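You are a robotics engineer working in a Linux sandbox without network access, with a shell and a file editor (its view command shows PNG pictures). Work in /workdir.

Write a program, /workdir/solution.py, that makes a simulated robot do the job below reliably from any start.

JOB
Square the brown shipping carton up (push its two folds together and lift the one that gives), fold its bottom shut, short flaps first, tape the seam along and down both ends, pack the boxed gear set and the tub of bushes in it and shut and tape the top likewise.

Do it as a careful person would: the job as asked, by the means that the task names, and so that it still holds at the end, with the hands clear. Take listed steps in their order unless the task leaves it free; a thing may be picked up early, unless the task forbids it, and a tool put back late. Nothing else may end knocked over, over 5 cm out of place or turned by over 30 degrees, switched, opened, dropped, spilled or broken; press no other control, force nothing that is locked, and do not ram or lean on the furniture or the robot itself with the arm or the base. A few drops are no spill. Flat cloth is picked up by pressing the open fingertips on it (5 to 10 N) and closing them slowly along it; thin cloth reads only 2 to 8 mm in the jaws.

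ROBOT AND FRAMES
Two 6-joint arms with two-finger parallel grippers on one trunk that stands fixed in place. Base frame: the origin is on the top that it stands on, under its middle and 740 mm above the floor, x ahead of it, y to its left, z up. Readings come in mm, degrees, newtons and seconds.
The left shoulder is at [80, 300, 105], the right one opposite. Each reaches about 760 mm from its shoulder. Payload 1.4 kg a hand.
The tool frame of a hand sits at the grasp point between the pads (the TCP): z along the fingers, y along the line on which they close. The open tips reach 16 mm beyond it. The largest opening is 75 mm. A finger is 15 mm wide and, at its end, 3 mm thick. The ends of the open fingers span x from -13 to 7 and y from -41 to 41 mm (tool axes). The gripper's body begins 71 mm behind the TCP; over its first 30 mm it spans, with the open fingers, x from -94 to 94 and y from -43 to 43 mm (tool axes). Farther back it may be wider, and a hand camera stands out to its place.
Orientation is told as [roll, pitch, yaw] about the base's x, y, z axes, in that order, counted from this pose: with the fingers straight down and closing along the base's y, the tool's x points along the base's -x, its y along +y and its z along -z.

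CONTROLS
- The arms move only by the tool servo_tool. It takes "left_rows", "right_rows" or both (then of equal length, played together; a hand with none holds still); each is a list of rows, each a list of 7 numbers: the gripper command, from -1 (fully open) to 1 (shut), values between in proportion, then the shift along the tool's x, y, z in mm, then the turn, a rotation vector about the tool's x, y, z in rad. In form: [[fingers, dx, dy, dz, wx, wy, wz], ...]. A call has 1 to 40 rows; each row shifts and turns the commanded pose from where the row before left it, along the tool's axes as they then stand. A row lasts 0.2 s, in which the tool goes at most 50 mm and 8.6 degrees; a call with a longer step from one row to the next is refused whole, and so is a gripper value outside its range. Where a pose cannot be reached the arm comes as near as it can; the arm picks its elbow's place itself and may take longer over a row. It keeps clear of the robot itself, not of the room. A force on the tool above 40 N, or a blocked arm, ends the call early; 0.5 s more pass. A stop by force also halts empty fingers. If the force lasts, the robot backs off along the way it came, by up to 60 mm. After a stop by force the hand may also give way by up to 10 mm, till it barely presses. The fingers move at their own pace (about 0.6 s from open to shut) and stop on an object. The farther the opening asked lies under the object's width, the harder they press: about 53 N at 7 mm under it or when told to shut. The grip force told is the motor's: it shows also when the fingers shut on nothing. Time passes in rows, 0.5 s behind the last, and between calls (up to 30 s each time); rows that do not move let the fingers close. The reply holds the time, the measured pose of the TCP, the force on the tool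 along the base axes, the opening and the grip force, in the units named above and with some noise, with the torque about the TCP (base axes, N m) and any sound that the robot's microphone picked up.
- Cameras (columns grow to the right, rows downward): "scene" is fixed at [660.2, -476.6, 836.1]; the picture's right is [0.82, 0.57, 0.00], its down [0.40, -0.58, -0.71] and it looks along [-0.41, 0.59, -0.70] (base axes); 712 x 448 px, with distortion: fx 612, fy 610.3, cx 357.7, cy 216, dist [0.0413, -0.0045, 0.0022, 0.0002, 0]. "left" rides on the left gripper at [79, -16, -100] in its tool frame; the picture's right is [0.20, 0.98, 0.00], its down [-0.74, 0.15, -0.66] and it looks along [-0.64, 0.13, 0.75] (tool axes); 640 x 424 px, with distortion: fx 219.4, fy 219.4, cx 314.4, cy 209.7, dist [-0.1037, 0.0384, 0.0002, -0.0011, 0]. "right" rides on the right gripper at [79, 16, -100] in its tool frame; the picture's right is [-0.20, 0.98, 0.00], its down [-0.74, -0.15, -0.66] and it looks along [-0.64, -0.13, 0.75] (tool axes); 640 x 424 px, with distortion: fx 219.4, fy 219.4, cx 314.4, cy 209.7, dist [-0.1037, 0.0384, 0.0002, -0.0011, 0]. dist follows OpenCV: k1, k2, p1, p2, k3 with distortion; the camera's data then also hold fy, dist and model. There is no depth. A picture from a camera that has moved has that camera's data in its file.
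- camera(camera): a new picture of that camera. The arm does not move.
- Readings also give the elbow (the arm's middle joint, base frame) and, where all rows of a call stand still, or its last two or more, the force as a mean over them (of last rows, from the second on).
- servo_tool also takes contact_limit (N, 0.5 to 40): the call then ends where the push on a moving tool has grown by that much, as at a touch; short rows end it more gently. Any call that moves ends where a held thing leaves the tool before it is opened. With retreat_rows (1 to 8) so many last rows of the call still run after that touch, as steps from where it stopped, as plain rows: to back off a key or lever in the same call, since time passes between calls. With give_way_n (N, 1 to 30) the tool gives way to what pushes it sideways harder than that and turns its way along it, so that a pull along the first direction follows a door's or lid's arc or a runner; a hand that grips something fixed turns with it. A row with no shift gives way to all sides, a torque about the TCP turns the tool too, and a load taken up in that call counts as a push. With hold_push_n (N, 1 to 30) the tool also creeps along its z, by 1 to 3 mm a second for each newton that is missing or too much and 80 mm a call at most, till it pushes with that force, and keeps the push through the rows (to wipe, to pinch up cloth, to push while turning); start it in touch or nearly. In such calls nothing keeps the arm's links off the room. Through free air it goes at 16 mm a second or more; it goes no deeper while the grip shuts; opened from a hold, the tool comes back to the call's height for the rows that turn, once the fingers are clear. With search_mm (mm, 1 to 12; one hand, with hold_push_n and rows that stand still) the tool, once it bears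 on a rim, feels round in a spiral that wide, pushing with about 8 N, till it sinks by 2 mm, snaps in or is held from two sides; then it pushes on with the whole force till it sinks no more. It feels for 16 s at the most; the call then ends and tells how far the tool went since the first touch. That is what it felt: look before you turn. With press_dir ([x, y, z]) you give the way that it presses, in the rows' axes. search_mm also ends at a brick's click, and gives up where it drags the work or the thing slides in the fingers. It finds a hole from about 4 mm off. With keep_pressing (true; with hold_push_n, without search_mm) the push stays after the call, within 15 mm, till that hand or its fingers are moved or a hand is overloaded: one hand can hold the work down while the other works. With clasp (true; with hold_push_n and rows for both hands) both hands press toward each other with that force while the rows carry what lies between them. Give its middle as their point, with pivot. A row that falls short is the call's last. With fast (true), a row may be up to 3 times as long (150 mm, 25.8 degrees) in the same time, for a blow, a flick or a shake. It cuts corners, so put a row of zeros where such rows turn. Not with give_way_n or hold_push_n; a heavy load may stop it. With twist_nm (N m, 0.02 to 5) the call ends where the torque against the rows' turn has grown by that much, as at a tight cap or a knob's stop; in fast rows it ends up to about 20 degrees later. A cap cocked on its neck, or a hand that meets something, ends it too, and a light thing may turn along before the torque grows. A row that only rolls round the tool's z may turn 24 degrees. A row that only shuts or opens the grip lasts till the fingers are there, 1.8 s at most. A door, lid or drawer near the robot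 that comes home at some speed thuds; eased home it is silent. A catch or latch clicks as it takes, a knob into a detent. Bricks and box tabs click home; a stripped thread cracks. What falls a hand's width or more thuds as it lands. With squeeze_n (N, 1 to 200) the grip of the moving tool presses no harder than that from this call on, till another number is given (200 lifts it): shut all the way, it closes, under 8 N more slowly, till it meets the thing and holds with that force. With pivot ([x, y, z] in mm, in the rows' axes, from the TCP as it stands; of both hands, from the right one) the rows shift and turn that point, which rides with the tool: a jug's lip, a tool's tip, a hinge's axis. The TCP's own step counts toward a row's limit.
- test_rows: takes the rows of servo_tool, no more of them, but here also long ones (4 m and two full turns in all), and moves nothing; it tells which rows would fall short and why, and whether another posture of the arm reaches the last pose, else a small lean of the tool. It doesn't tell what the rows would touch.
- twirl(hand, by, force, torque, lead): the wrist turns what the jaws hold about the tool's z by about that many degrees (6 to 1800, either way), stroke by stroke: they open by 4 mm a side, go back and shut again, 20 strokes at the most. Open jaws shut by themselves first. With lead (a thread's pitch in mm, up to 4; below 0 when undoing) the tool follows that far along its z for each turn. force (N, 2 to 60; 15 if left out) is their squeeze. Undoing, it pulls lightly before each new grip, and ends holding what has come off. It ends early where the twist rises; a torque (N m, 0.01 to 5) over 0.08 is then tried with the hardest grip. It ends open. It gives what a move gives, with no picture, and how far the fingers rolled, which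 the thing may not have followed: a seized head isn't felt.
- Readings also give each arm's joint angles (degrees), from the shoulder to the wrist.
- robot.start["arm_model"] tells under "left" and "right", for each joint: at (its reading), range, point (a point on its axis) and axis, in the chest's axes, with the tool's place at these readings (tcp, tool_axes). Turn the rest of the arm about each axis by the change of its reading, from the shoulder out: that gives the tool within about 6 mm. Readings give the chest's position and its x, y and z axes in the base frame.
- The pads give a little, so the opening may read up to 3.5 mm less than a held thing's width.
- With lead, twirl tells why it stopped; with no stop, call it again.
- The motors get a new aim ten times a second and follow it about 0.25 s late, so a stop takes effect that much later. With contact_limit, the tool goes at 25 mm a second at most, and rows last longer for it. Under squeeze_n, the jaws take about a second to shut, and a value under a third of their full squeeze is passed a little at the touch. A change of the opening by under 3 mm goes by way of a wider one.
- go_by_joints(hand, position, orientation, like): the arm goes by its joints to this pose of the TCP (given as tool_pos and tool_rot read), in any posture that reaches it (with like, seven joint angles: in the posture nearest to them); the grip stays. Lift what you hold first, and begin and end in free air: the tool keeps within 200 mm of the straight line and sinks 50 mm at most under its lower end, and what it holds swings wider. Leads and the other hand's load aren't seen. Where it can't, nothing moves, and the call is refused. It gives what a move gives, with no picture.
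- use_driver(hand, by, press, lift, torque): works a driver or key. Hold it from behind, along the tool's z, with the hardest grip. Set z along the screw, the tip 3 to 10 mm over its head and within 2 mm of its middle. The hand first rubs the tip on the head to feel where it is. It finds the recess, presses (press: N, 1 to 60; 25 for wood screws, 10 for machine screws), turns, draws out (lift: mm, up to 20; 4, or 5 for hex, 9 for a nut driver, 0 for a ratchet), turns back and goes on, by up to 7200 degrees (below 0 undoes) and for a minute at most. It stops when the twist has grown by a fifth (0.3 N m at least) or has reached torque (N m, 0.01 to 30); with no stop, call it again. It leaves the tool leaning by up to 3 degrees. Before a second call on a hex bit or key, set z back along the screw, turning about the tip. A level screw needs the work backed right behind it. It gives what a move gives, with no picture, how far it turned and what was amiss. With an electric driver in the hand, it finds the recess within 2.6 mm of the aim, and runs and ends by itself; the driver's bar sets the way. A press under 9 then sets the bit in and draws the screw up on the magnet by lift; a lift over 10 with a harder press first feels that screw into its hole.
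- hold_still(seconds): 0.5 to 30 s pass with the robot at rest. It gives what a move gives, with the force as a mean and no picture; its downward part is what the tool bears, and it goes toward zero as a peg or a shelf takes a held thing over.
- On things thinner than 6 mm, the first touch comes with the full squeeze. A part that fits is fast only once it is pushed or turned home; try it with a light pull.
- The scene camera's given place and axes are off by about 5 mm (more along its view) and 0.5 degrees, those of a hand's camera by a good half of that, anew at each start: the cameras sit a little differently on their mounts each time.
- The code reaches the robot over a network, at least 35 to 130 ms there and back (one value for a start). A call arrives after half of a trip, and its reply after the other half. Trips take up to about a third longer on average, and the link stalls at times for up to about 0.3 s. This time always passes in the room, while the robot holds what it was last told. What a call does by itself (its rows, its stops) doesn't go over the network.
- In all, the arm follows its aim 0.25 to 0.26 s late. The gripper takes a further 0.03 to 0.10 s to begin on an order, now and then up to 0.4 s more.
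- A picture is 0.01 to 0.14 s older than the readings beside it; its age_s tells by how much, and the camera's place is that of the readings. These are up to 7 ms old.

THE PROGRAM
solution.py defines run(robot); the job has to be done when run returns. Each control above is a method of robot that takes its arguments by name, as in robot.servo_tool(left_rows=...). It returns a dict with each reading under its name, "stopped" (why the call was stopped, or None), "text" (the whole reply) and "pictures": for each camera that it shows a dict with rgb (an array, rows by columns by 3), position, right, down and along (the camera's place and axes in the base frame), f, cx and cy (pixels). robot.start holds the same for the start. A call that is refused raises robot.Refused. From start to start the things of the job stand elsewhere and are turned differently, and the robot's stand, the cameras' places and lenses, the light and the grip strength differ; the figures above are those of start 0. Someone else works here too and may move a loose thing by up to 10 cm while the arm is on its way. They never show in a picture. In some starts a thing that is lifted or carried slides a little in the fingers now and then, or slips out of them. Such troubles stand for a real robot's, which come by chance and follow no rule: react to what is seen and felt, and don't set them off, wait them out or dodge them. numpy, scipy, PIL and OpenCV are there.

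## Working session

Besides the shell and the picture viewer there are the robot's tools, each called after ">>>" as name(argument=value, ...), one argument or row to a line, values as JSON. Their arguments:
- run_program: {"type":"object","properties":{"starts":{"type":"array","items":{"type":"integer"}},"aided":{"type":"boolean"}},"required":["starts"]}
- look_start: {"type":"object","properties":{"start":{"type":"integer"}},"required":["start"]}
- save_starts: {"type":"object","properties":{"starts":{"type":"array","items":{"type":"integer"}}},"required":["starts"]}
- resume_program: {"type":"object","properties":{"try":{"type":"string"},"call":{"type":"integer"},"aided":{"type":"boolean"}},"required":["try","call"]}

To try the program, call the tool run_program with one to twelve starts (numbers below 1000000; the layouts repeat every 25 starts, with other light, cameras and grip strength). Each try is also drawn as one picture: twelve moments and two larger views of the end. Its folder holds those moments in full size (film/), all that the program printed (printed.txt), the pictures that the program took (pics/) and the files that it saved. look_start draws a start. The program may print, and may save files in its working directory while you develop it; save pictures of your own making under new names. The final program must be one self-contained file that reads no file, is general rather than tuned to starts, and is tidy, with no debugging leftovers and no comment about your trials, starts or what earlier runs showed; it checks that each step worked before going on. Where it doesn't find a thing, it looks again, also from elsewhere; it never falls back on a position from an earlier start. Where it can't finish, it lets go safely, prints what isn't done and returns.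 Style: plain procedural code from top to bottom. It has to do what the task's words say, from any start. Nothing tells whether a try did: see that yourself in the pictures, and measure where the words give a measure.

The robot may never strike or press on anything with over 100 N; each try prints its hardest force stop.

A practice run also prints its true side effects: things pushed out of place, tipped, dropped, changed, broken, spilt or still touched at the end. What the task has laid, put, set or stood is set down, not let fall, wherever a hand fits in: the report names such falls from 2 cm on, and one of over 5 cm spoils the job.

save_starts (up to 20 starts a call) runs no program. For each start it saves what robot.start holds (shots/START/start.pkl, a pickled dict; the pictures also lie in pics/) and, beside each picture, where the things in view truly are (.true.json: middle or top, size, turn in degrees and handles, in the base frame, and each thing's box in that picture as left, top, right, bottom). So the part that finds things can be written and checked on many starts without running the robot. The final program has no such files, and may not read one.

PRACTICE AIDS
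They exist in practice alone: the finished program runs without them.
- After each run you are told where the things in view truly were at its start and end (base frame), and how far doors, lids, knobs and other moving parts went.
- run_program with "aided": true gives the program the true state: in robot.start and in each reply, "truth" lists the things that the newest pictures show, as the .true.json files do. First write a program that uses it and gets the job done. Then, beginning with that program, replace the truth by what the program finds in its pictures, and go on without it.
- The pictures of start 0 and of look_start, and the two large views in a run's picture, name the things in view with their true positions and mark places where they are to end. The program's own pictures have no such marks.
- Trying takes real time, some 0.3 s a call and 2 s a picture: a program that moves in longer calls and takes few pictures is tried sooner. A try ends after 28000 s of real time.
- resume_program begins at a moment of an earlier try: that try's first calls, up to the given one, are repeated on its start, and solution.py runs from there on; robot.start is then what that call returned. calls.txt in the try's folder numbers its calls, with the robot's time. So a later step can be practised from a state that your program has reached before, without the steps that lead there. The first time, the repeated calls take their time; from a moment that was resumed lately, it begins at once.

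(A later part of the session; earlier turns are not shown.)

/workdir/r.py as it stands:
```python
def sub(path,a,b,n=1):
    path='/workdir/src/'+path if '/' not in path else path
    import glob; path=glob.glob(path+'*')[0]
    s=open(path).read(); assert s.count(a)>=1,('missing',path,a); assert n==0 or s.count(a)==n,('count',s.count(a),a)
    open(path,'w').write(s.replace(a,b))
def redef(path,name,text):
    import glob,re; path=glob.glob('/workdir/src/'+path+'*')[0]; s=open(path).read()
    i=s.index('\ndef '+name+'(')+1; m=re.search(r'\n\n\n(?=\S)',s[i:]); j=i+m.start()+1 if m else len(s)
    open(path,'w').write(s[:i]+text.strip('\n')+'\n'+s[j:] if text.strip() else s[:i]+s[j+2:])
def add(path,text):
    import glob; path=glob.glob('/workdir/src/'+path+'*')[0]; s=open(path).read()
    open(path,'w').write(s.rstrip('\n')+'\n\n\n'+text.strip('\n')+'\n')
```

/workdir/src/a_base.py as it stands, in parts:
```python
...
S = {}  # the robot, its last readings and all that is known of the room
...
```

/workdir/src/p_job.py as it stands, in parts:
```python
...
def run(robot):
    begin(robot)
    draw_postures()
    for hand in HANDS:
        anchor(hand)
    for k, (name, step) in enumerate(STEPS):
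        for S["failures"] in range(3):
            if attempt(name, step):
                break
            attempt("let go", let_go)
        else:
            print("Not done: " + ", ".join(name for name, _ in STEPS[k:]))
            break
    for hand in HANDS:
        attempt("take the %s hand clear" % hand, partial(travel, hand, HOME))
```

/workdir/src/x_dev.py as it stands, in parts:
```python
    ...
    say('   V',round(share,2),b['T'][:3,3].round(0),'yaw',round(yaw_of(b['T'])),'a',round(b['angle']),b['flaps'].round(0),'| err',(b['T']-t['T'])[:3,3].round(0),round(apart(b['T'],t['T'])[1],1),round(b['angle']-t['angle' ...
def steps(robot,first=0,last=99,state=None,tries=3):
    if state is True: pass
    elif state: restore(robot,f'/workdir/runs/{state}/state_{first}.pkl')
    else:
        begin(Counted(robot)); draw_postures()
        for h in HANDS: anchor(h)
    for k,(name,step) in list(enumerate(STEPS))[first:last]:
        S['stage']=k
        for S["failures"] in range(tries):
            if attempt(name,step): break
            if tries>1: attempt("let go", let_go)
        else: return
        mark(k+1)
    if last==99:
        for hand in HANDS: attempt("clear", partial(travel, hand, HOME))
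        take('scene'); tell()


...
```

```bash
cd /workdir && python3 - <<'E'
from r import *
sub('p_','for S["failures"] in range(3):','for S["failures"] in range(5):')
sub('x_','state=None,tries=3','state=None,tries=5')
from PIL import Image
print(Image.open('runs/096_start49/film.png').size, Image.open('runs/096_start49/film/11_1465s.png').size)
E
cat runs/096_start49/printed.txt | tail -5; tail -3 runs/096_start49/calls.txt | cut -c1-200; cat dry.sh; cat dry.py
```

```text
(1280, 1000) (640, 400)
Could not clear the table's middle: the robot stopped short (stopped in row 7 (left hand): the held thing left the tool; the commanded pose is now the measured one)
Could not clear the table's middle: the robot stopped short (stopped in row 1 (left hand): the held thing left the tool; the commanded pose is now the measured one)
743 1458.7 s servo_tool
744 1464.4 s servo_tool
745 1464.5 s camera
export OMP_NUM_THREADS=1 OPENBLAS_NUM_THREADS=1; (python3 dry.py "list($1)[::2]" $2 > v/o1.txt 2>&1 &  python3 dry.py "list($1)[1::2]" $2 > v/o2.txt 2>&1; wait); cat v/o1.txt v/o2.txt | sort -s -n -k1,1 | cut -c1-${3:-420}
# dry.py "layouts" seed : kinematic dry run of the whole job
from t14 import *
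import traceback
np.set_printoptions(precision=0)
rng=np.random.default_rng(int(sys.argv[2]) if len(sys.argv)>2 else 0)
W={}
def caller():
    st=[f.name for f in traceback.extract_stack() if f.name not in ('send_','follow','through','straight','caller','flag','roll','<lambda>','jaws','settle')]
    return st[-1] if st[-1] not in ('travel','bend_flaps','leave_flaps','meet_flaps','clasp') else st[-2]+'.'+st[-1][:4]
def flag(kind,v,lim):
    if v<lim: k=(S['stage'],caller(),kind); W[k]=min(W.get(k,99),round(v))
def send_(told,**o):
    n=max(map(len,told.values()))
    for i in list(range(0,n,2))+[n-1]:
        q={h:(told[h][min(i,len(told[h])-1)] if h in told else S['told'][h]) for h in HANDS}
        B={h:arm_balls(h,np.array(q[h]),S['jaws'][h]) for h in HANDS}
        flag('arms',ball_gap(B['left'],B['right']),3)
        for h in told:
            flag('own'+h[0],own_gap(B[h]),-2); b=body(h,np.array(q[h]))[0][:FIXED]
            flag('pole'+h[0],block_gaps(b,POLE).min(),2)
            for nm,t in S['things'].items():
                if nm!='carton' and caller() not in ('pick','release','set_down'): flag(nm[:4]+h[0],block_gaps(b,t).min(),0)
    for h in told: S['told'][h]=np.array(told[h][-1])
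    S['heard']+='rip'
lib.send=send_; lib.joints=lambda h:S['aim'].get(h,HOME); lib.opening=lambda h:S['jaws'][h]; lib.wait=lambda s:0; lib.anchor=lambda h:0
lib.tool=lambda h:aim(h)
lib.take=lambda *c:[]; lib.holds_on=lambda h:True; lib.tape_seen=lambda *a:True; lib.evidence=lambda v,k,p:np.ones(len(p))
for n in 'say show tell judge onwalls gun'.split(): setattr(lib,n,lambda *a:0)
lib.find=lambda v,n,*a:S[n]@spot(*rng.normal(size=3)*[3,3,1.5*(n!='tub')])
def noisy(b,s=1): return varied(b,np.r_[rng.normal(size=4)*[4,4,1.5,1.5*(b['angle']>10)]*s,np.zeros(8)]),0.9
lib.fit_carton=lambda v,b,s:noisy(b); lib.fit_shut=lambda v,b:noisy(b,.5)
def see_(h,v): in_hand(h,'gun',shifted(S['first grip'],rng.normal(size=3)*[3,0,3])@frame(R=ry(rng.normal()*3))); return True
lib.see_grip=see_
pw=lib.part_walls
def pw_(*a): pw(*a); return True
lib.part_walls=pw_
if __name__=='__main__':
  for k in eval(sys.argv[1]):
    layout(k); W.clear(); t=time.time(); msg=''
    for i,(name,step) in list(enumerate(STEPS))[1:]:
        S['stage']=i
        try: step()
        except Trouble as e: msg=f'FAIL {i} {e} '+'>'.join(f.name for f in traceback.extract_tb(sys.exc_info()[2])[1:]); break
    print(k,'t',round(time.time()-t),msg,' '.join(f'{s}:{c}:{n}={v}' for (s,c,n),v in W.items()),flush=True)
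```

View /workdir/runs/096_start49/film.png

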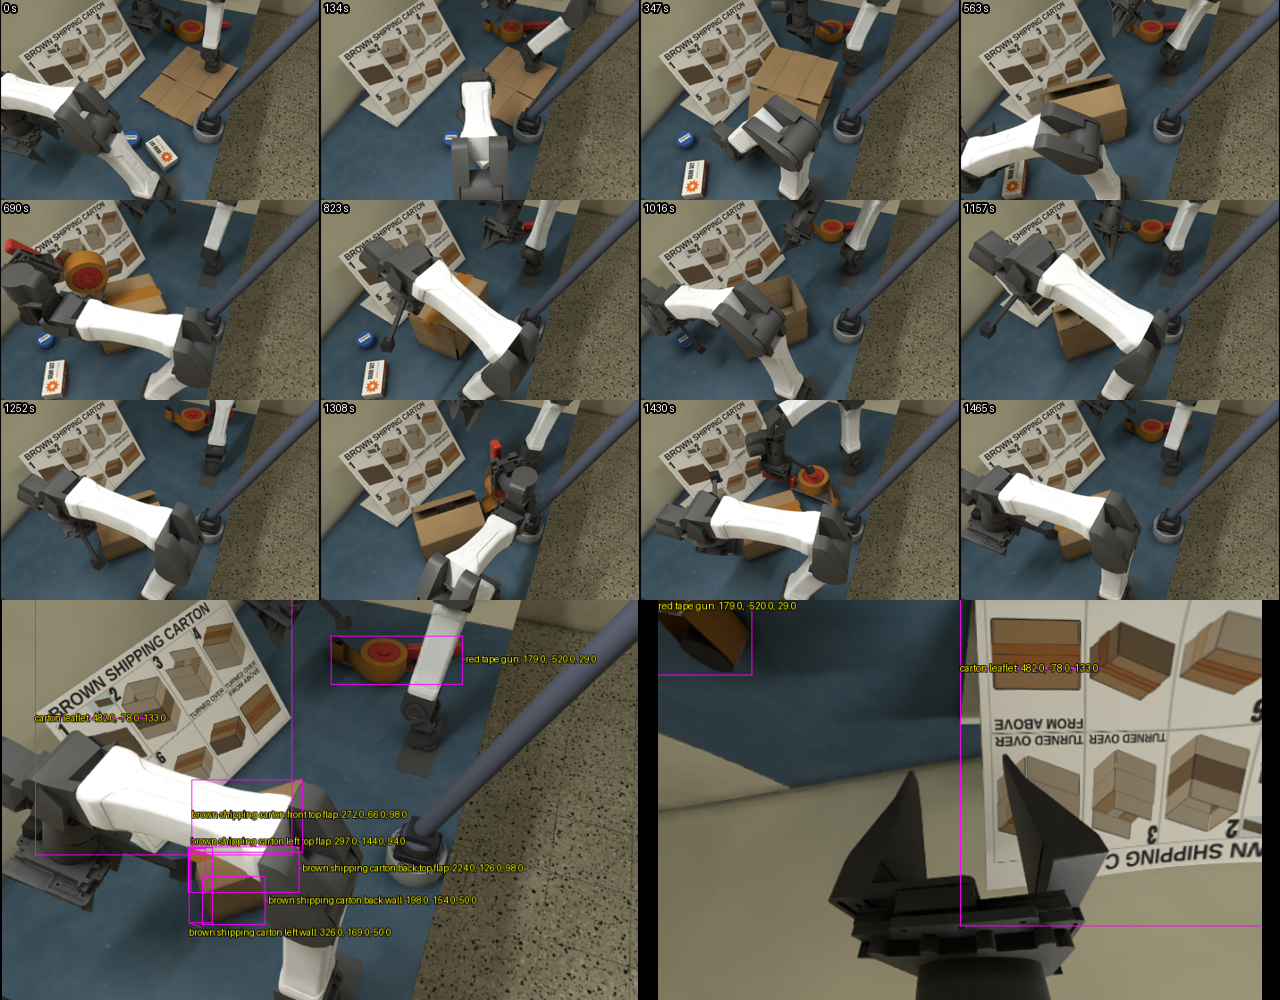

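```bash
cd /workdir && ls runs/096_start49/pics | wc -l; ls runs/096_start49/pics | tail -4; cat src/b_see.py src/e_things.py src/h_work.py
```

```text
348
773_scene.json
773_scene.png
781_scene.json
781_scene.png

# ---------------------------------------------------------------- shapes

FINGER_BALLS = np.array([[0, 1.5, 12, 4], [-3, 3, 0, 7], [-2, 6, -15, 9], [-16, 5, -13, 8], [-2, 10, -32, 12],
                         [-24, 9, -30, 11], [-2, 13, -50, 14], [-26, 13, -50, 14], [-50, 13, -54, 13],
                         [-76, 13, -62, 13]])
PALM_BALLS = np.array([[-22, 22, -82, 24], [-22, -22, -82, 24], [-66, 22, -84, 26], [-66, -22, -84, 26],
                       [-44, 0, -112, 32], [-44, 0, -150, 31], [-44, 0, -180, 31], [-82, 0, -112, 21],
                       [10, -7, -115, 9], [35, -10, -115, 9], [58, -13, -112, 9], [82, -16, -108, 19]], float)


def hand_balls(hand, T, opening):
    """Balls (x, y, z, radius) that cover a hand, fingers first."""
    finger = FINGER_BALLS + [0, opening / 2, 0, 0]
    both = np.stack([finger, finger * [1, -1, 1, 1]], 1).reshape(-1, 4)
    balls = np.vstack([both, PALM_BALLS * [1, SIDE[hand], 1, 1]])
    return np.column_stack([at(T, balls[:, :3]), balls[:, 3]])


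def arm_balls(hand, q, opening):
    """Balls that cover an arm, hand first."""
    T, p, a = chain(hand, q)
    back = rz(q[0]) @ ry(q[1] + q[2]) @ (-60.0 * EX)
    balls = [[*(p[4] + 62 * a[4]), 36], [*(p[3] + 25 * a[4] + 0.3 * (p[4] - p[3])), 36], [*p[3], 42]]
    balls += [[*(p[3] + t * (p[2] + back - p[3])), 35] for t in (0.2, 0.4, 0.6, 0.8)]
    balls += [[*(p[2] + 0.2 * back), 50]]
    balls += [[*(p[2] + t * (p[1] - p[2])), 38] for t in (0.2, 0.4, 0.6, 0.8)]
    balls += [[*p[1], 45], [*(p[0] - 60 * EZ), 42], [*(p[0] + [0, 75, -70]), 48], [*(p[0] + [0, -75, -70]), 48]]
    return np.vstack([hand_balls(hand, T, opening), balls])


def block(T, low, high):
    """A box given by two corners in the frame T: its middle frame and half sizes."""
    low, high = np.asarray(low, float), np.asarray(high, float)
    return T @ frame((low + high) / 2), np.abs(high - low) / 2


def first_hit(origin, rays, blocks):
    """How far each ray goes till it meets one of the boxes, and which one."""
    best, which = np.full(len(rays), np.inf), np.full(len(rays), -1)
    for k, (T, half) in enumerate(blocks):
        o = T[:3, :3].T @ (origin - T[:3, 3])
        d = rays @ T[:3, :3] + 1e-12
        a, b = (-half - o) / d, (half - o) / d
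        near, far = np.minimum(a, b).max(1), np.maximum(a, b).min(1)
        hit = (near < far) & (near > 0) & (near < best)
        best[hit], which[hit] = near[hit], k
    return best, which


def first_ball(origin, rays, balls):
    """How far each ray goes till it meets one of the balls, which count a little larger with distance."""
    c = balls[:, :3] - origin
    along = rays @ c.T
    size = balls[:, 3] + np.minimum(12.0, 0.03 * np.linalg.norm(c, axis=1))
    hit = ((c * c).sum(1) - along ** 2 < size ** 2) & (along > 0)
    return np.where(hit, along - balls[:, 3], 1e4).min(1)


def drum(T, radius, low, high, count=8):
    """Boxes that together make an upright cylinder."""
    a = radius * (1 + cos(90 / count)) / 2
    b = a * np.tan(np.pi / 2 / count)
    return [block(T @ frame(R=rz(180 * k / count)), [-a, -b, low], [a, b, high]) for k in range(count)]


def lattice(xs, ys, zs):
    return np.stack(np.meshgrid(xs, ys, zs, indexing="ij"), -1).reshape(-1, 3).astype(float)


def ring(x, y, z, radius):
    angles = np.arange(0, 360, 22.5)
    return np.column_stack([x + radius * cos(angles), y + radius * sin(angles), np.full(len(angles), z)])


def border(a, b, z):
    """Points round a rectangle with these half sides."""
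    return np.vstack([lattice(np.linspace(-a, a, 9), [-b, b], z), lattice([-a, a], np.linspace(-b, b, 7), z)])


# ---------------------------------------------------------------- the things of the job

LONG, WIDE, HIGH, CARD, FLAP = 210.0, 150.0, 96.0, 4.0, 75.0
FLAT = 2.0  # the angle between the walls of the flat carton
ON_SIDE = rx(90)
GOODS = {"gear set": (104.0, 54.0, 36.0), "tub": (55.0, 55.0, 38.0)}
ROLLER, ROLLER_RADIUS = np.array([141.0, -49.0, 29.0]), 12.0
HANDLE = np.array([[-152.0, -28.0, 21.0], [-33.0, -6.0, 37.0]])  # without its rounded sides
GUN_GRIP = frame([-58, -17, 20], pointing(-EZ, EX))
GUN_BALLS = np.array([[141, -49, 16, 14], [141, -49, 42, 14], [115, -25, 14, 16], [115, -25, 44, 16], [90, -15, 29, 30],
                      [58, 8, 29, 37], [33, 33, 29, 37], [8, 8, 29, 37], [33, -17, 29, 37], [-25, -17, 15, 25],
                      [-110, -17, 29, 20], [-140, -17, 29, 20]], float)


def carton(T, angle, flaps=None):
    """A carton's state. Its frame is at its middle, x along the seam and z toward flaps 0 to 3."""
    return {"T": T, "angle": float(angle), "flaps": np.zeros(8) if flaps is None else np.array(flaps, float)}


def wall_frames(box):
    """The middles of the walls' inner faces (short, short, long, long), each with y pointing inward."""
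    T, a = box["T"], box["angle"]
    across = WIDE / 2 * np.array([cos(a), sin(a), 0])
    return [T @ frame(-LONG / 2 * EX, rz(a - 180)), T @ frame(LONG / 2 * EX, rz(a)),
            T @ frame(-across), T @ frame(across, rz(180))]


def flap_frame(box, k, angle=None):
    """A flap's frame on its crease: z toward its free edge, y toward its inner side."""
    upright = frame(R=np.eye(3) if k < 4 else ry(180))
    crease = HIGH / 2 - (CARD if k % 4 < 2 else 0)
    return wall_frames(box)[k % 4] @ upright @ frame(crease * EZ, rx(-(box["flaps"][k] if angle is None else angle)))


def carton_blocks(box):
    """Four walls and eight flaps."""
    halves = [WIDE / 2, WIDE / 2, LONG / 2, LONG / 2]
    tops = [HIGH / 2 - CARD] * 2 + [HIGH / 2] * 2
    walls = [block(W, [-w, -CARD, -h], [w, 0, h]) for W, w, h in zip(wall_frames(box), halves, tops)]
    return walls + [block(flap_frame(box, k), [3 - halves[k % 4], -CARD, 0], [halves[k % 4] - 3, 0, FLAP])
                    for k in range(8)]


def lying(fold, angle):
    """The carton on its side; fold is a frame on the table at the fold that stays down."""
    return carton(fold @ frame([(LONG + WIDE * cos(angle)) / 2, 0, CARD + WIDE / 2 * sin(angle)], ON_SIDE), angle)


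def moved(box, T):
    return carton(T, box["angle"], box["flaps"])


def spun(box):
    """The same carton, told in a frame that is turned half round its z."""
    return carton(box["T"] @ frame(R=rz(180)), box["angle"], box["flaps"][[1, 0, 3, 2, 5, 4, 7, 6]])


def upended(box):
    """The same carton, told in a frame that is turned half round its x."""
    return carton(box["T"] @ frame(R=rx(180)), 180 - box["angle"], box["flaps"][[4, 5, 7, 6, 0, 1, 3, 2]])


def yaw_of(T):
    return atan2(T[1, 0], T[0, 0])


def spot(x, y, yaw, z=0.0):
    return frame([x, y, z], rz(yaw))


def note_carton(box):
    S["box"], S["things"]["carton"] = box, carton_blocks(box)
    return box


# ---------------------------------------------------------------- squaring the carton

HOME = np.array([0.0, -5.0, 95.0, 65.0, 0.0, 0.0])
NO_PUSH = np.zeros(3)


def tip(hand):
    return at(tool(hand), S["tip"][hand])


def shifted(T, by):
    return frame(by) @ T


def use_fingertips(widths):
    for h in widths:
        S["tip"][h] = TIP
    if any(abs(S["jaws"][h] - w) > 0.5 for h, w in widths.items()):
        jaws(widths, squeeze_n=200)


def low_fold(box):
    """The frame on the table at the fold that stays down."""
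    corner = at(box["T"], [-(LONG + WIDE * cos(box["angle"])) / 2, -WIDE / 2 * sin(box["angle"]), 0])
    return spot(corner[0], corner[1], yaw_of(box["T"]))


def drag_flat(goal, hands):
    """Press the carton flat and slide it to a place under the spread fingertips of one hand, or more exactly under both."""
    middle, angle = low_fold(S["box"]) @ frame((LONG + WIDE) / 2 * EX), max(S["box"]["angle"], FLAT)
    if hands == 2:
        side = np.sign(goal[1, 0])
        presses = {h: tip_at([105 * side * SIDE[h], 0, 10], lean(90 + 90 * side * SIDE[h], 18, -90 * SIDE[h])) for h in HANDS}
    else:
        options = [(h, spot(x, 0, yaw) @ tip_at([0, 0, 11], lean(0, 8, 180))) for h in HANDS for x in (0, -40) for yaw in range(0, 360, 30)]
        hand, press = max(options, key=lambda o: min(grip_ease(o[0], T @ o[1]) + 0.05 * ik(o[0], T @ o[1])[1] for T in (middle, goal)))
        make_room(hand, middle @ press)
        make_room(hand, goal @ press)
        presses = {hand: press}

    def over(T, up=0.0, a=FLAT):
        raised = WIDE * np.array([cos(a) - 1, 0, sin(a) - sin(FLAT)])
        return {h: T @ shifted(press, up * EZ + raised * (0.5 if press[0, 3] < -80 else 1)) for h, press in presses.items()}

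    use_fingertips({h: 75.0 if hands == 1 else 0.0 for h in presses})
    for h, T in over(middle, 30, angle).items():
        travel(h, T, margin=16)
    settle(*presses)
    straight(over(middle), 6)
    down = {h: -(7.5 - 1.5 * hands) * EZ for h in presses}
    straight(over(middle), pushes=down, least=3)
    through({h: [T @ press for T in glide(middle, goal, 8)] for h, press in presses.items()},
            {h: down[h] + 1.8 * unit((over(goal)[h] - over(middle)[h])[:3, 3]) for h in presses})
    for _ in range(2):
        misses = {h: (at(T, TIP) - tip(h)) * [1, 1, 0] for h, T in over(goal).items()}
        say('drag', misses)  #D
        if max(np.linalg.norm(miss) for miss in misses.values()) > 3:
            straight({h: shifted(aim(h), miss) for h, miss in misses.items()}, 4)
    straight(over(goal), pushes=down, least=2)
    straight(over(goal, 3), pushes={h: NO_PUSH for h in presses}, least=2)
    straight(over(goal, 40, angle), 12)
    note_carton(lying(low_fold(flat_at(goal)), angle))


def lifting(fold, point, tilt, skew=0.0):
    """The pose of the hand at the fold that gives."""
    s = np.sign(fold[1, 0])
    return tip_at(point, lean(yaw_of(fold) + 180 - s * skew, tilt, -90 * s))


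def stopping(fold, point, tilt):
    """The pose of the hand at the fold that stays down."""
    return tip_at(point, lean(yaw_of(fold), tilt, 90 * np.sign(fold[1, 0])))


def plant(stop, fold):
    """Press the fingertips on the table behind the low fold; gives their place."""
    straight({stop: stopping(fold, at(fold, [-9, 0, 3]), 30)}, 6)
    straight({stop: stopping(fold, at(fold, [-7, 0, 0]), 30)}, 3, {stop: 2 * fold[:3, 0] - 6 * EZ}, least=3)
    return at(fold, [-7, 0, tip(stop)[2] + 1])


def part_walls(fold, rest, lifter):
    """Push the folds of the flat carton together and lift the one that gives; False if the walls stay together."""
    stop, along = OTHER[lifter], fold[:3, 0]
    travel(lifter, lifting(fold, at(fold, [382, 0, 35]), 15, -24))
    straight({lifter: lifting(fold, at(fold, [378, 0, 3]), 15, -24)}, 6)
    straight({lifter: lifting(fold, at(fold, [375, 0, 1]), 15, -24)}, 3, {lifter: -along - 2 * EZ}, least=2)
    straight({lifter: lifting(fold, at(fold, [349, 0, 1]), 15, -4)}, 4)
    straight({lifter: aim(lifter), stop: stopping(fold, rest, 30)}, 4, {lifter: -6 * along, stop: 6 * along - 7 * EZ}, least=3)
    corner = tip(stop) * [1, 1, 0] + 2 * EZ
    span = np.linalg.norm((tip(lifter) - corner)[:2])
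    along = unit((tip(lifter) - corner) * [1, 1, 0])

    def squeeze(rise, force, bevel, tilt, step):
        slope = along * cos(rise) + EZ * sin(rise)
        straight({lifter: lifting(fold, corner + (span - 3) * slope, bevel - rise), stop: stopping(fold, rest, tilt)}, step,
                 {lifter: -force * slope, stop: max(6, 0.7 * force) * along - 7 * EZ}, least=3)
        return span - np.linalg.norm(tip(lifter) - tip(stop))

    squeeze(8, 6, 15, 30, 10)
    squeeze(14, 7, 8, 34, 10)
    # The walls part when the fingertips bear right on the creases, so they are rolled over the folds.
    for force, bevel, tilt in ((12, 3, 42), (16, 3, 46), (19, 3, 48), (20, 3, 41), (21, 3, 32), (23, 3, 24), (24, 3, 48), (25, 3, 40),
                               (25, 9, 30), (27, 18, 46), (28, 12, 38), (28, 6, 24), (28, 0, 42), (29, 3, 50), (29, 3, 30)):
        closer = squeeze(14, force, bevel, tilt, 4)
        say('squeeze', force, bevel, tilt, round(closer, 1), *[(np.round(S["now"][h + "_ft_force"]), felt_push(h).round()) for h in (lifter, stop)])  #D
        if closer > 12:
            break
    slipped = closer > 2.6 * force
    squeeze(14, 9, bevel, tilt, 4)
    if closer > 12 and not slipped:
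        return True
    if not slipped:
        squeeze(0, 6, 15, 30, 8)
    straight({lifter: shifted(aim(lifter), 30 * along + 5 * EZ), stop: shifted(aim(stop), 20 * EZ - 12 * along)},
             8, {h: NO_PUSH for h in HANDS})
    return False


def square_up():
    """Push the folds together and lift the one that gives, till the walls stand."""
    fold, start = low_fold(S["box"]), S["box"]["angle"]
    along = fold[:3, 0]
    lifter = "left" if along[1] > 0 else "right"
    stop = OTHER[lifter]
    # The hands work a little beyond the walls' middle, where the lifting one is clear of its own shoulder.
    inward = frame(SIDE[lifter] * np.clip(215 - at(fold, [LONG + WIDE, 0, 0])[0], 0, 28) * EY)
    fold = fold @ inv(inward)

    def raising(angle, off=0.0):
        point = at(fold, [LONG + WIDE * cos(angle) + 9 + off, 0, CARD + WIDE * sin(angle) - 12])
        return max((lifting(fold, point, tilt) for tilt in range(-5, 10)), key=lambda T: min(true_ik(lifter, T)[1], 0))

    def push(angle):
        return -np.interp(angle, [10, 45], [12, 5]) * unit((LONG + WIDE * cos(angle)) * along + WIDE * sin(angle) * EZ)

    use_fingertips({lifter: 0, stop: 0})
    travel(stop, stopping(fold, at(fold, [-20, 0, 35]), 30), margin=16)
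    rest = plant(stop, fold)
    if start > 10:
        travel(lifter, raising(start, 25), margin=16)
    elif part_walls(fold, rest, lifter):
        start = 40
    else:
        return
    fold = spot(*(tip(stop) + 4 * along)[:2], yaw_of(fold))
    note_carton(lying(fold @ inward, 61))
    angles = np.linspace(start, 106, int((106 - start) / 3) + 1)
    straight({lifter: raising(start), stop: stopping(fold, rest, 44)}, 5, {lifter: push(start), stop: 5 * along - 6 * EZ}, least=4)
    through({lifter: [raising(a) for a in angles]}, {lifter: [push(a) for a in angles]})
    # Both hands slide the carton away from the shoulder that its walls will lean toward.
    slide = max(-SIDE[lifter] * fold[1, 3] - 95, 0) * along
    straight({stop: stopping(fold, rest + 9 * EZ - 3 * along, 50)}, 4, {stop: 4 * along}, least=3)
    fold = shifted(fold, slide)
    straight({lifter: raising(106), stop: shifted(aim(stop), slide)}, 6, {stop: 4.5 * along, lifter: 0.7 * push(106)})
    show(stop); show(lifter); tell()  #D
    wait(8)
    through({lifter: [raising(a) for a in range(106, 48, -6)], stop: [aim(stop)] * 7}, {h: NO_PUSH for h in HANDS})
    straight({lifter: shifted(aim(lifter), 30 * along + 15 * EZ), stop: shifted(aim(stop), -15 * along)}, 10)
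    tell()  #D
    box, share = fit_carton(take("scene", *HANDS), lying(fold @ inward, 61), 60)
    judge(box, share)  #D
    if share > 0.5:
        fold = low_fold(box) @ inv(inward)
    note_carton(lying(fold @ inward, 61))
    overbend(fold, inward, lifter)


def overbend(fold, inward, hand):
    """Lean the walls well past upright and hold them there, since the creases spring back."""
    along, stop = fold[:3, 0], OTHER[hand]
    use_fingertips({hand: 36})

    def straddling(angle, off=0.0):
        top = 2 * CARD + WIDE * sin(angle)
        wall = (CARD + (top - 19 - CARD) * cos(angle)) / sin(angle)
        point = at(fold, [LONG + wall - 15.3 + 0.7 * off, 0, top - 9.5 + 0.7 * off])
        return tip_at(point, lean(yaw_of(fold) + 180, 32, -90 * SIDE[hand]))

    def push(angle, spring):
        steep = np.interp(angle, [60, 100, 135], [38, 70, 88])
        return max(4.0, spring / sin(angle - steep)) * -(along * cos(steep) + EZ * sin(steep))

    def rising(angles):
        through({hand: [straddling(a) for a in angles]}, {hand: [push(a, (a - 55) / 16) for a in angles]})

    straight({stop: stopping(fold, plant(stop, fold), 48)}, 8, {stop: 3 * along - 6 * EZ})
    straight({hand: straddling(61, 30)}, 15)
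    straight({hand: straddling(61)}, 6)
    rising(np.linspace(61, 103, 14))
    show(hand); tell()  #D
    straight({stop: shifted(aim(stop), 12 * EZ - 15 * along)}, 8, {stop: NO_PUSH})
    note_carton(lying(fold @ inward, 103))
    travel(stop, HOME, margin=12)
    tell()  #D
    rising(np.linspace(103, 138, 12)[1:])
    wait(16)
    show(hand); tell()  #D
    back = np.linspace(138, 82, 15)[1:]
    through({hand: [straddling(a) for a in back]}, {hand: [push(max(a, 110), (a - 82) / 12) for a in back]})
    show(hand); tell()  #D
    straight({hand: straddling(82, 30)}, 6, {hand: NO_PUSH})
    note_carton(lying(fold @ inward, 85))
```

```bash
cd /workdir && cat src/i_turn.py src/j_fold.py
```

```text
# ---------------------------------------------------------------- moving the carton between both hands

CLASP = 7.0  # newtons


def facing_walls(box, pair):
    """Which of two opposite walls is on each hand's side."""
    return {h: max(pair, key=lambda k: SIDE[h] * wall_frames(box)[k][1, 3]) for h in HANDS}


def clasp(way, above=0.0, driver=None, least=1):
    """Take the carton by its short walls through a list of poses.

    Each hand presses a little toward a fold, which keeps the walls square. With driver, the
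    right hand has its fingers spread, starts with these axes and turns with the carton.
    """
    box = S["box"]
    aside = np.clip(0.4 * (91.0 - box["angle"]), -4, 6)
    boxes = [box] + [moved(box, T) for T in way]
    picks = [(0, 18), (len(way), 18)] + [(i, 0) for i in np.linspace(0, len(way), 6).round().astype(int)]
    shapes = [carton_blocks(boxes[i]) for i, _ in picks]
    widths = {"left": 0.0, "right": 0.0 if driver is None else 52.0}
    paths, inward, spots = {}, {}, {}
    for h, k in facing_walls(box, (0, 1)).items():
        local = above * wall_frames(box)[k][2, :3] * [1, 0, 1] + [aside, -CARD, 0]
        points = spots[h] = [at(wall_frames(b)[k], local) for b in boxes]
        inward[h] = [wall_frames(b)[k][:3, 1] for b in boxes]
        if widths[h]:
            axes = [(b["T"] @ inv(box["T"]))[:3, :3] @ driver for b in boxes]
        else:
            s = SIDE[h]
            choices = leans(-s * np.array([90, 80, 70, 105, 60, 50, 120]), (57, 50, 42) if driver is None else (57, 62),
                            s * np.array([-60, -80, -45, -25, 0, 135, -135, 90]))
            best = easiest(h, choices if driver is None else [(-70, 57, -60)] + choices,
                           lambda c: [touching(points[i] - back * inward[h][i], lean(*c), inward[h][i]) for i, back in picks],
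                           shapes, enough=24 if driver is None else 9, least=least)
            axes = [lean(*best)] * len(boxes)
        paths[h] = [touching(p, R, n) for p, R, n in zip(points, axes, inward[h])]
    pushes = {h: CLASP * unit(np.subtract(spots[OTHER[h]], spots[h])) for h in HANDS}
    use_fingertips(widths)
    for h in HANDS:
        travel(h, shifted(paths[h][0], -18 * inward[h][0]), margin=14)
    settle(*HANDS, within=3.0)
    straight({h: shifted(paths[h][0], 2 * inward[h][0]) for h in HANDS}, 5)
    straight({h: paths[h][0] for h in HANDS}, 5, {h: pushes[h][0] for h in HANDS}, least=3)
    slack = sum((tool(h) @ frame(TIP) - aim(h) @ frame(TIP))[:3, 3] @ inward[h][0] for h in HANDS)
    say('slack', round(slack, 1)); onwalls()  #D
    paths = {h: [shifted(T, slack / 2 * n) for T, n in zip(paths[h], inward[h])] for h in HANDS}
    through({h: paths[h][1:] for h in HANDS}, {h: pushes[h][1:] for h in HANDS})
    onwalls(); tell()  #D
    through({h: [shifted(paths[h][-1], -d * inward[h][-1]) for d in (0, 0, 4, 10, 20)] for h in HANDS},
            {h: [f * pushes[h][-1] for f in (0.5, 0.1, 0, 0, 0)] for h in HANDS})
    note_carton(boxes[-1])


def glide(A, B, step=12.0):
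    """Poses from A to B, starting and ending gently."""
    far, angle = apart(A, B)
    n = int(max(far / step, angle / (step / 2.5))) + 2
    return [between(A, B, t) for t in np.cumsum(np.r_[0.5, np.ones(n - 2), 0.5]) / (n - 1)]


def brought_to(place):
    """The carton's pose at a place, turned the shorter way."""
    T = S["box"]["T"]
    return frame([*place[:2, 3], T[2, 3]], rz(wrap(2 * (yaw_of(place) - yaw_of(T))) / 2) @ T[:3, :3])


def pinches(hand, boxes):
    """Ways for a hand to pinch an open flap and to go with it through these states: (ease, flap, pose on the flap), best first."""
    stops = [(box, carton_blocks(box), frame(back * EZ)) for back, states in ((-40, [boxes[0], boxes[-1]]), (0, boxes)) for box in states]
    found = []
    for k in np.flatnonzero(boxes[0]["flaps"] < 30):
        end = (WIDE if k % 4 < 2 else LONG) / 2 - 25
        for x, slant, way in itertools.product((0, -end, end), (0, -25, 25, -50, 50), (1, -1)):
            pinch = frame([x, -CARD / 2, FLAP - 10], ry(slant) @ pointing(-EZ, way * EX))
            poses = [flap_frame(box, k) @ pinch @ back for box, _, back in stops]
            if all(ik(hand, T)[1] > 5 for T in poses):
                found.append((min(ease(hand, T, shapes, 50.0).min() for T, (_, shapes, _) in zip(poses, stops)), k, pinch))
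    return sorted((option for option in found if option[0] > 4), key=lambda option: -option[0])


def lead_by_flaps(holds, boxes):
    """Pinch a flap with one hand or with each, and slide the carton through these states."""
    paths = {h: [flap_frame(box, k) @ pinch for box in [S["box"]] + boxes] for h, (_, k, pinch) in holds.items()}
    use_fingertips({h: 50.0 for h in holds})
    for h in HANDS:
        travel(h, HOME + [15 * SIDE[h], -10, 10, 0, 0, 0], margin=14)
    for h in holds:
        travel(h, paths[h][0] @ frame(-40 * EZ), margin=14)
    settle(*holds, within=3.0)
    straight({h: paths[h][0] for h in holds}, 8)
    jaws({h: 0.0 for h in holds})
    say('pinched', [opening(h) for h in holds]); tell()  #D
    through(paths)
    tell()  #D
    jaws({h: 50.0 for h in holds})
    straight({h: aim(h) @ frame(-40 * EZ) for h in holds}, 10)
    note_carton(boxes[-1])


def tug(place):
    """Drag the carton toward a place by one of its flaps, where the two hands cannot get at it."""
    box = S["box"]
    for share in (1.0, 0.5):
        way = [moved(box, T) for T in glide(box["T"], between(box["T"], brought_to(place), share), 8)]
        options = [(h, option) for h in HANDS for option in pinches(h, [box, way[-1]])[:1]]
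        if options:
            return lead_by_flaps(dict([max(options, key=lambda o: o[1][0])]), way)
    raise NoWay("the carton is out of reach")


def carry(place):
    """Move the carton to a place; one that lies on its side is slid."""
    T, goal = S["box"]["T"], brought_to(place)
    if abs(T[2, 2]) < 0.5:
        way, above = glide(T, goal), -15.0
    else:
        way, above = [shifted(T, 5 * EZ)] + glide(shifted(T, 6 * EZ), shifted(goal, 6 * EZ)) + [shifted(goal, -EZ)], 20.0
    for move in (partial(clasp, way, above, least=10), partial(tug, place)):
        with suppress(NoWay):
            return move()
    clasp(way, above)


def pinch_pair(boxes):
    """A pinch for each hand, such that the hands shear the carton as they go through these states."""
    options = {h: pinches(h, boxes) for h in HANDS}
    for pair in sorted(itertools.product(*options.values()), key=lambda pair: -min(pair[0][0], pair[1][0])):
        paths = [[flap_frame(box, k) @ pinch for box in boxes] for _, k, pinch in pair]
        spans = [apart(A, B)[0] for A, B in zip(*paths)]
        levers = np.diff(spans) / np.radians(np.diff([box["angle"] for box in boxes]))
        if np.abs(levers).min() > 45 and all(ball_gap(*(body(h, true_ik(h, T)[0], 50.0)[0] for h, T in zip(HANDS, poses))) > 22
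                                             for poses in zip(*paths)):
            say('pair', [(round(e), k, P[0, 3]) for e, k, P in pair], levers.round())  #D
            return dict(zip(HANDS, pair))


def true_up(place):
    """Square the standing carton by two of its flaps, or else drag it to where both hands reach them.

    Walls that have been nearly flat again are held far past square till their creases have set.
    """
    box, flat = S["box"], S["box"]["angle"] < 62
    turns = [box["angle"], 138, 95] if flat else [box["angle"], 90 + 10 * np.sign(90 - box["angle"]), 92]
    roomy = min((brought_to(spot(place[0, 3], 15, yaw)) for yaw in (-30, 70)), key=lambda T: apart(T, box["T"])[1])
    for end, swing in itertools.product((brought_to(place), box["T"], roomy @ frame(R=rz(-20))), (0, 0.5, 1)):
        poses = [box["T"], end @ frame(R=rz(swing * (90 - turns[1]))), end]
        there, back = ([carton(between(poses[i], poses[i + 1], t), turns[i] + t * (turns[i + 1] - turns[i]), box["flaps"])
                        for t in np.linspace(0, 1, count)] for i, count in ((0, 37), (1, 15 if flat else 6)))
        holds = pinch_pair(there[::12] + back[-1:])
        if holds:
            return lead_by_flaps(holds, there + back[:1] * (5 * SETTING if flat else 5) + back)
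    tug(roomy)


def quarter_turn(sign, place):
    """Lift the carton, turn it a quarter round the line between the hands and set it down at the place."""
    box = S["box"]
    T = box["T"]
    skew = wrap(2 * (yaw_of(T) - 90)) / 2

    def raised(t, gap):
        R = rz((1 - t) * skew) @ ry(90 * sign * t) @ rz(-skew) @ T[:3, :3]
        low = min(B[2, 3] - np.abs(B[2, :3]) @ half for B, half in carton_blocks(moved(box, frame(R=R))))
        return frame([*(T + t * (place - T))[:2, 3], gap - low], R)

    way = [raised(0, g) for g in (4, 10)] + [raised(t, 16) for t in np.linspace(0, 1, 21)] + [raised(1, g) for g in (10, 5, 0, -3)]
    # The right hand holds its wall a little past square, since the open carton gives way as it is turned.
    bias = turn(np.radians(0 if S["taped"] else 2 + 4 * sign) * T[:3, 2])
    clasp(way, driver=bias @ rz(skew) @ ry(6 - 45 * sign) @ lean(90, 57, 180))
    note_carton(moved(box, raised(1, 0)))


# ---------------------------------------------------------------- folding flaps

SETTING = 15  # seconds that a crease takes to set; it then springs back by two fifths


def bent(box, flaps, angle):
    angles = box["flaps"].copy()
    angles[list(flaps)] = angle
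    return carton(box["T"], box["angle"], angles)


def flaps_on_top(pair):
    """For each hand, the upper flap of that one of these two walls which is on its side."""
    return {h: k + 4 * (S["box"]["T"][2, 2] < 0) for h, k in facing_walls(S["box"], pair).items()}


def plan_folds(flaps, end, choices, fade=0.0):
    """For each hand, a function that gives its pose and its push at an angle of its flap."""
    box, reach = S["box"], 54.0
    angles = np.linspace(0, end, 4)
    shapes = [carton_blocks(bent(box, flaps.values(), a)) for a in angles]

    def pressing(hand, choice, angle, off=0.0):
        (skew, tilt, roll), k = choice, flaps[hand]
        F, inward = flap_frame(box, k, angle), flap_frame(box, k, 0)[:3, 1]
        azimuth = atan2(inward[1], inward[0]) + SIDE[hand] * skew * (1 - fade * angle / end)
        R = lean(azimuth, max(tilt - 0.22 * max(angle - 20, 0), 28), -SIDE[hand] * roll)
        torque = np.interp(angle - box["flaps"][k], [0, 25, 90], [0, 1.1, 1.4]) * (WIDE if k % 4 < 2 else LONG)
        return touching(at(F, [0, -CARD - off, reach]), R, F[:3, 1]), torque / reach * F[:3, 1]

    plans, busy = {}, [h for h in HANDS if h not in flaps]
    mates = [body(h, S["aim"][h])[0] for h in busy] * len(angles)
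    for h in flaps:
        best = easiest(h, choices, lambda c: [pressing(h, c, a, 16 * (a == 0))[0] for a in angles], shapes, mates=mates, enough=24)
        plans[h] = partial(pressing, h, best)
        mates = [body(h, true_ik(h, plans[h](a)[0])[0], 0.0)[0] for a in angles]
    return plans


def meet_flaps(plans, angle=0.0):
    use_fingertips({h: 0.0 for h in plans})
    for h, plan in plans.items():
        travel(h, plan(angle, 20)[0], margin=14)
    settle(*plans, within=3.0)
    straight({h: plan(angle)[0] for h, plan in plans.items()}, 8)


def bend_flaps(plans, start, end, step=5.0, down=0.0, brace=None):
    """Push the flaps from one angle to another, and at last so many newtons down; False if one of them does not give.

    A bracing hand stays where it is and pushes back.
    """
    angles = np.linspace(start, end, int(abs(end - start) / step) + 2)[1:]
    more = np.linspace(0, down * EZ, len(angles))
    paths = {h: [plan(a)[0] for a in angles] for h, plan in plans.items()}
    pushes = {h: [plan(a)[1] for a in angles] - more for h, plan in plans.items()}
    if brace:
        paths[brace] = [aim(brace)] * len(angles)
        pushes[brace] = S["push"][brace][2] * EZ - pushes[OTHER[brace]] * [0.5, 0.5, 0]
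    through(paths, pushes)
    lags = [(at(aim(h), TIP) - tip(h)) @ unit(pushes[h][-1] - 0.01 * EZ) for h in plans]
    say('bend', end, np.round(lags)); tell()  #D
    return sum(lags) < 8 + 5 * len(lags)


def leave_flaps(plans, start, rest):
    angles = np.linspace(start, rest, int((start - rest) / 10) + 2)
    through({h: [plan(a)[0] for a in angles] + [plan(rest, off)[0] for off in (12, 25)] for h, plan in plans.items()},
            {h: [f * S["push"][h][:3] for f in np.r_[np.linspace(1, 0, len(angles)) ** 2, 0, 0]] for h in plans})


def fold_short(end):
    """Fold both short flaps in, far past level and long enough for the creases to set."""
    flaps = flaps_on_top((0, 1))
    start = np.clip(S["box"]["flaps"][list(flaps.values())].min(), 0, 80)
    plans = plan_folds(flaps, end, leans((0, 15, -15, 30, 45, -30, -45), (60, 52, 45), (180, 150, -150)), 0.65)
    meet_flaps(plans, start)
    bend_flaps(plans, start, end)
    wait(SETTING)
    leave_flaps(plans, end, 72)
    note_carton(bent(S["box"], flaps.values(), 0.6 * end))


def trap_short_flaps():
    """Hold both short flaps down with the left hand till the right hand has turned its long flap over them.

    Short flaps that stand a little open would jam the long ones. The right hand
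    bears on the flap's rim, since a push on its face would slide the carton away.
    """
    seam, k = seam_frame(S["box"]), flaps_on_top((2, 3))["right"]
    F, spread = flap_frame(S["box"], k, 0), lean(yaw_of(seam) - 90, 20, 180)

    def on_rim(skew, angle, off=0.0):
        R = lean(atan2(F[1, 1], F[0, 1]) - skew, np.interp(angle, [30, 85], [74, 54]), 90)
        point = at(F @ frame(R=rx(-angle)), [0, -CARD, FLAP]) + 22 * R[:, 2] + (off + 8) * EZ
        inward, down = (np.interp(angle, [0, 6, 22, 50], forces) for forces in ([0, 1, 2.5, 0.5], [0, 10, 10, 7]))
        return tip_at(point, R), inward * F[:3, 1] - down * EZ

    toppling = partial(on_rim, easiest("right", (15, 22, 29, 36, 8), lambda skew: [on_rim(skew, a, 20 * (a == 0))[0] for a in (0, 30, 60, 86)],
                                       [None] * 4, enough=12))
    above, start = reaching("left", tip_at(at(seam, [0, 24, 95]), spread)), max(S["box"]["flaps"][k], 0)
    use_fingertips({"left": 75.0})
    make_room("left", above)
    travel("left", above, margin=12)
    straight({"left": tip_at(at(seam, [0, 22, 32]), spread)}, 10)
    settle("left")
    straight({"left": tip_at(at(seam, [0, 22, -12]), spread)}, 5, {"left": -3 * EZ})
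    meet_flaps({"right": toppling}, start)
    gives = bend_flaps({"right": toppling}, start, 46, 2.0)
    straight({"left": above}, 12, {"left": NO_PUSH})
    if not gives:
        return leave_flaps({"right": toppling}, 40, 0)
    bend_flaps({"right": toppling}, 46, 86, 3.0)
    wait(SETTING)
    leave_flaps({"right": toppling}, 86, 50)
    note_carton(bent(bent(S["box"], flaps_on_top((0, 1)).values(), 87), [k], 50))


def fold_long():
    """Fold both long flaps over the short ones: together if they stand alike, or else the lower one first."""
    flaps = flaps_on_top((2, 3))
    starts = {h: np.clip(S["box"]["flaps"][k], 0, 60) for h, k in flaps.items()}
    first, second = sorted(HANDS, key=starts.get, reverse=True)
    choices = leans((0, 15, 30, 45, 60, -15), (60, 52, 68), (60, 90, 30, 180, 135))
    held, brace, half = {}, None, starts[second] + 30
    if starts[first] > starts[second] + 25:
        held, brace = plan_folds({first: flaps[first]}, 92, choices), first
        meet_flaps(held, starts[first])
        bend_flaps(held, starts[first], 92, down=7.0)
        note_carton(bent(S["box"], [flaps[first]], 90))
    plans = plan_folds({h: k for h, k in flaps.items() if h != brace}, 92, choices)
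    meet_flaps(plans, starts[second])
    if not bend_flaps(plans, starts[second], half + 10, brace=brace):
        leave_flaps(plans, half, starts[second])
        return leave_flaps(held, 92, 45) if held else None
    bend_flaps(plans, half + 10, 92, brace=brace)
    wait(SETTING)
    leave_flaps({**held, **plans}, 92, 45)
    note_carton(bent(bent(S["box"], flaps.values(), 52), flaps_on_top((0, 1)).values(), 90))
```

```bash
cd /workdir && cp -r src src_096 && grep -n "room(\|ignore\|errors=\|\.\.\.\|first_hit(" src/[a-w]*.py | grep -v "make_room\|spare_room\|\[\.\.\." | cut -c1-190; python3 -c "import pyflakes; print('ok')"; awk 'length>140' src/[a-w]*.py | grep -v "#D" | wc -l
```

```text
src/b_see.py:38:def first_hit(origin, rays, blocks):
src/c_move.py:40:def true_fk(hand, q, terms=None, errors=None):
src/d_plan.py:38:def room(hand, ignore=(), other=None, width=None):
src/d_plan.py:40:    blocks = POLE + [b for name, thing in S["things"].items() if name not in ignore for b in thing]
src/d_plan.py:42:    skip = 8 if "table" in ignore else 0
src/d_plan.py:50:                   1e3 if "arm" in ignore else ball_gap(moving, mate))
src/d_plan.py:112:def travel(hand, goal, ignore=(), margin=22.0, pace=1.0):
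src/d_plan.py:122:    way = (low_route if loaded else route)(hand, S["aim"][hand], goal, room(hand, ignore), margin)
src/d_plan.py:144:def ease(hand, T, shapes, width=0.0, mate=None, ignore=None):
src/d_plan.py:148:    others = POLE + [b for name, thing in S["things"].items() if name not in ("carton", ignore) for b in thing]
src/f_look.py:63:    depth = np.minimum(first_ball(eye, rays, balls), first_hit(eye, rays, POLE)[0])
src/f_look.py:140:        reach = first_hit(view["T"][:3, 3], view["rays"].reshape(-1, 3) @ view["T"][:3, :3].T, blocks)[0]
src/f_look.py:196:    beyond = np.min([first_hit(eye, unit(points + out * gap - eye), blocks)[0]
src/g_find.py:80:    gap = room(hand)
src/g_find.py:235:        free = first_hit(eye, unit(points - eye).reshape(-1, 3), others)[0].reshape(far.shape) > far - 3
src/m_pack.py:50:    low, high = (ease(hand, P, S["things"]["carton"], 60.0 if name == "gun" else 75.0, ignore=name) for P in poses)
src/p_job.py:166:    T, gap = aim(hand), room(hand)
3Traceback (most recent call last):
  File "<string>", line 1, in <module>
    import pyflakes; print('ok')
    ^^^^^^^^^^^^^^^
ModuleNotFoundError: No module named 'pyflakes'
```

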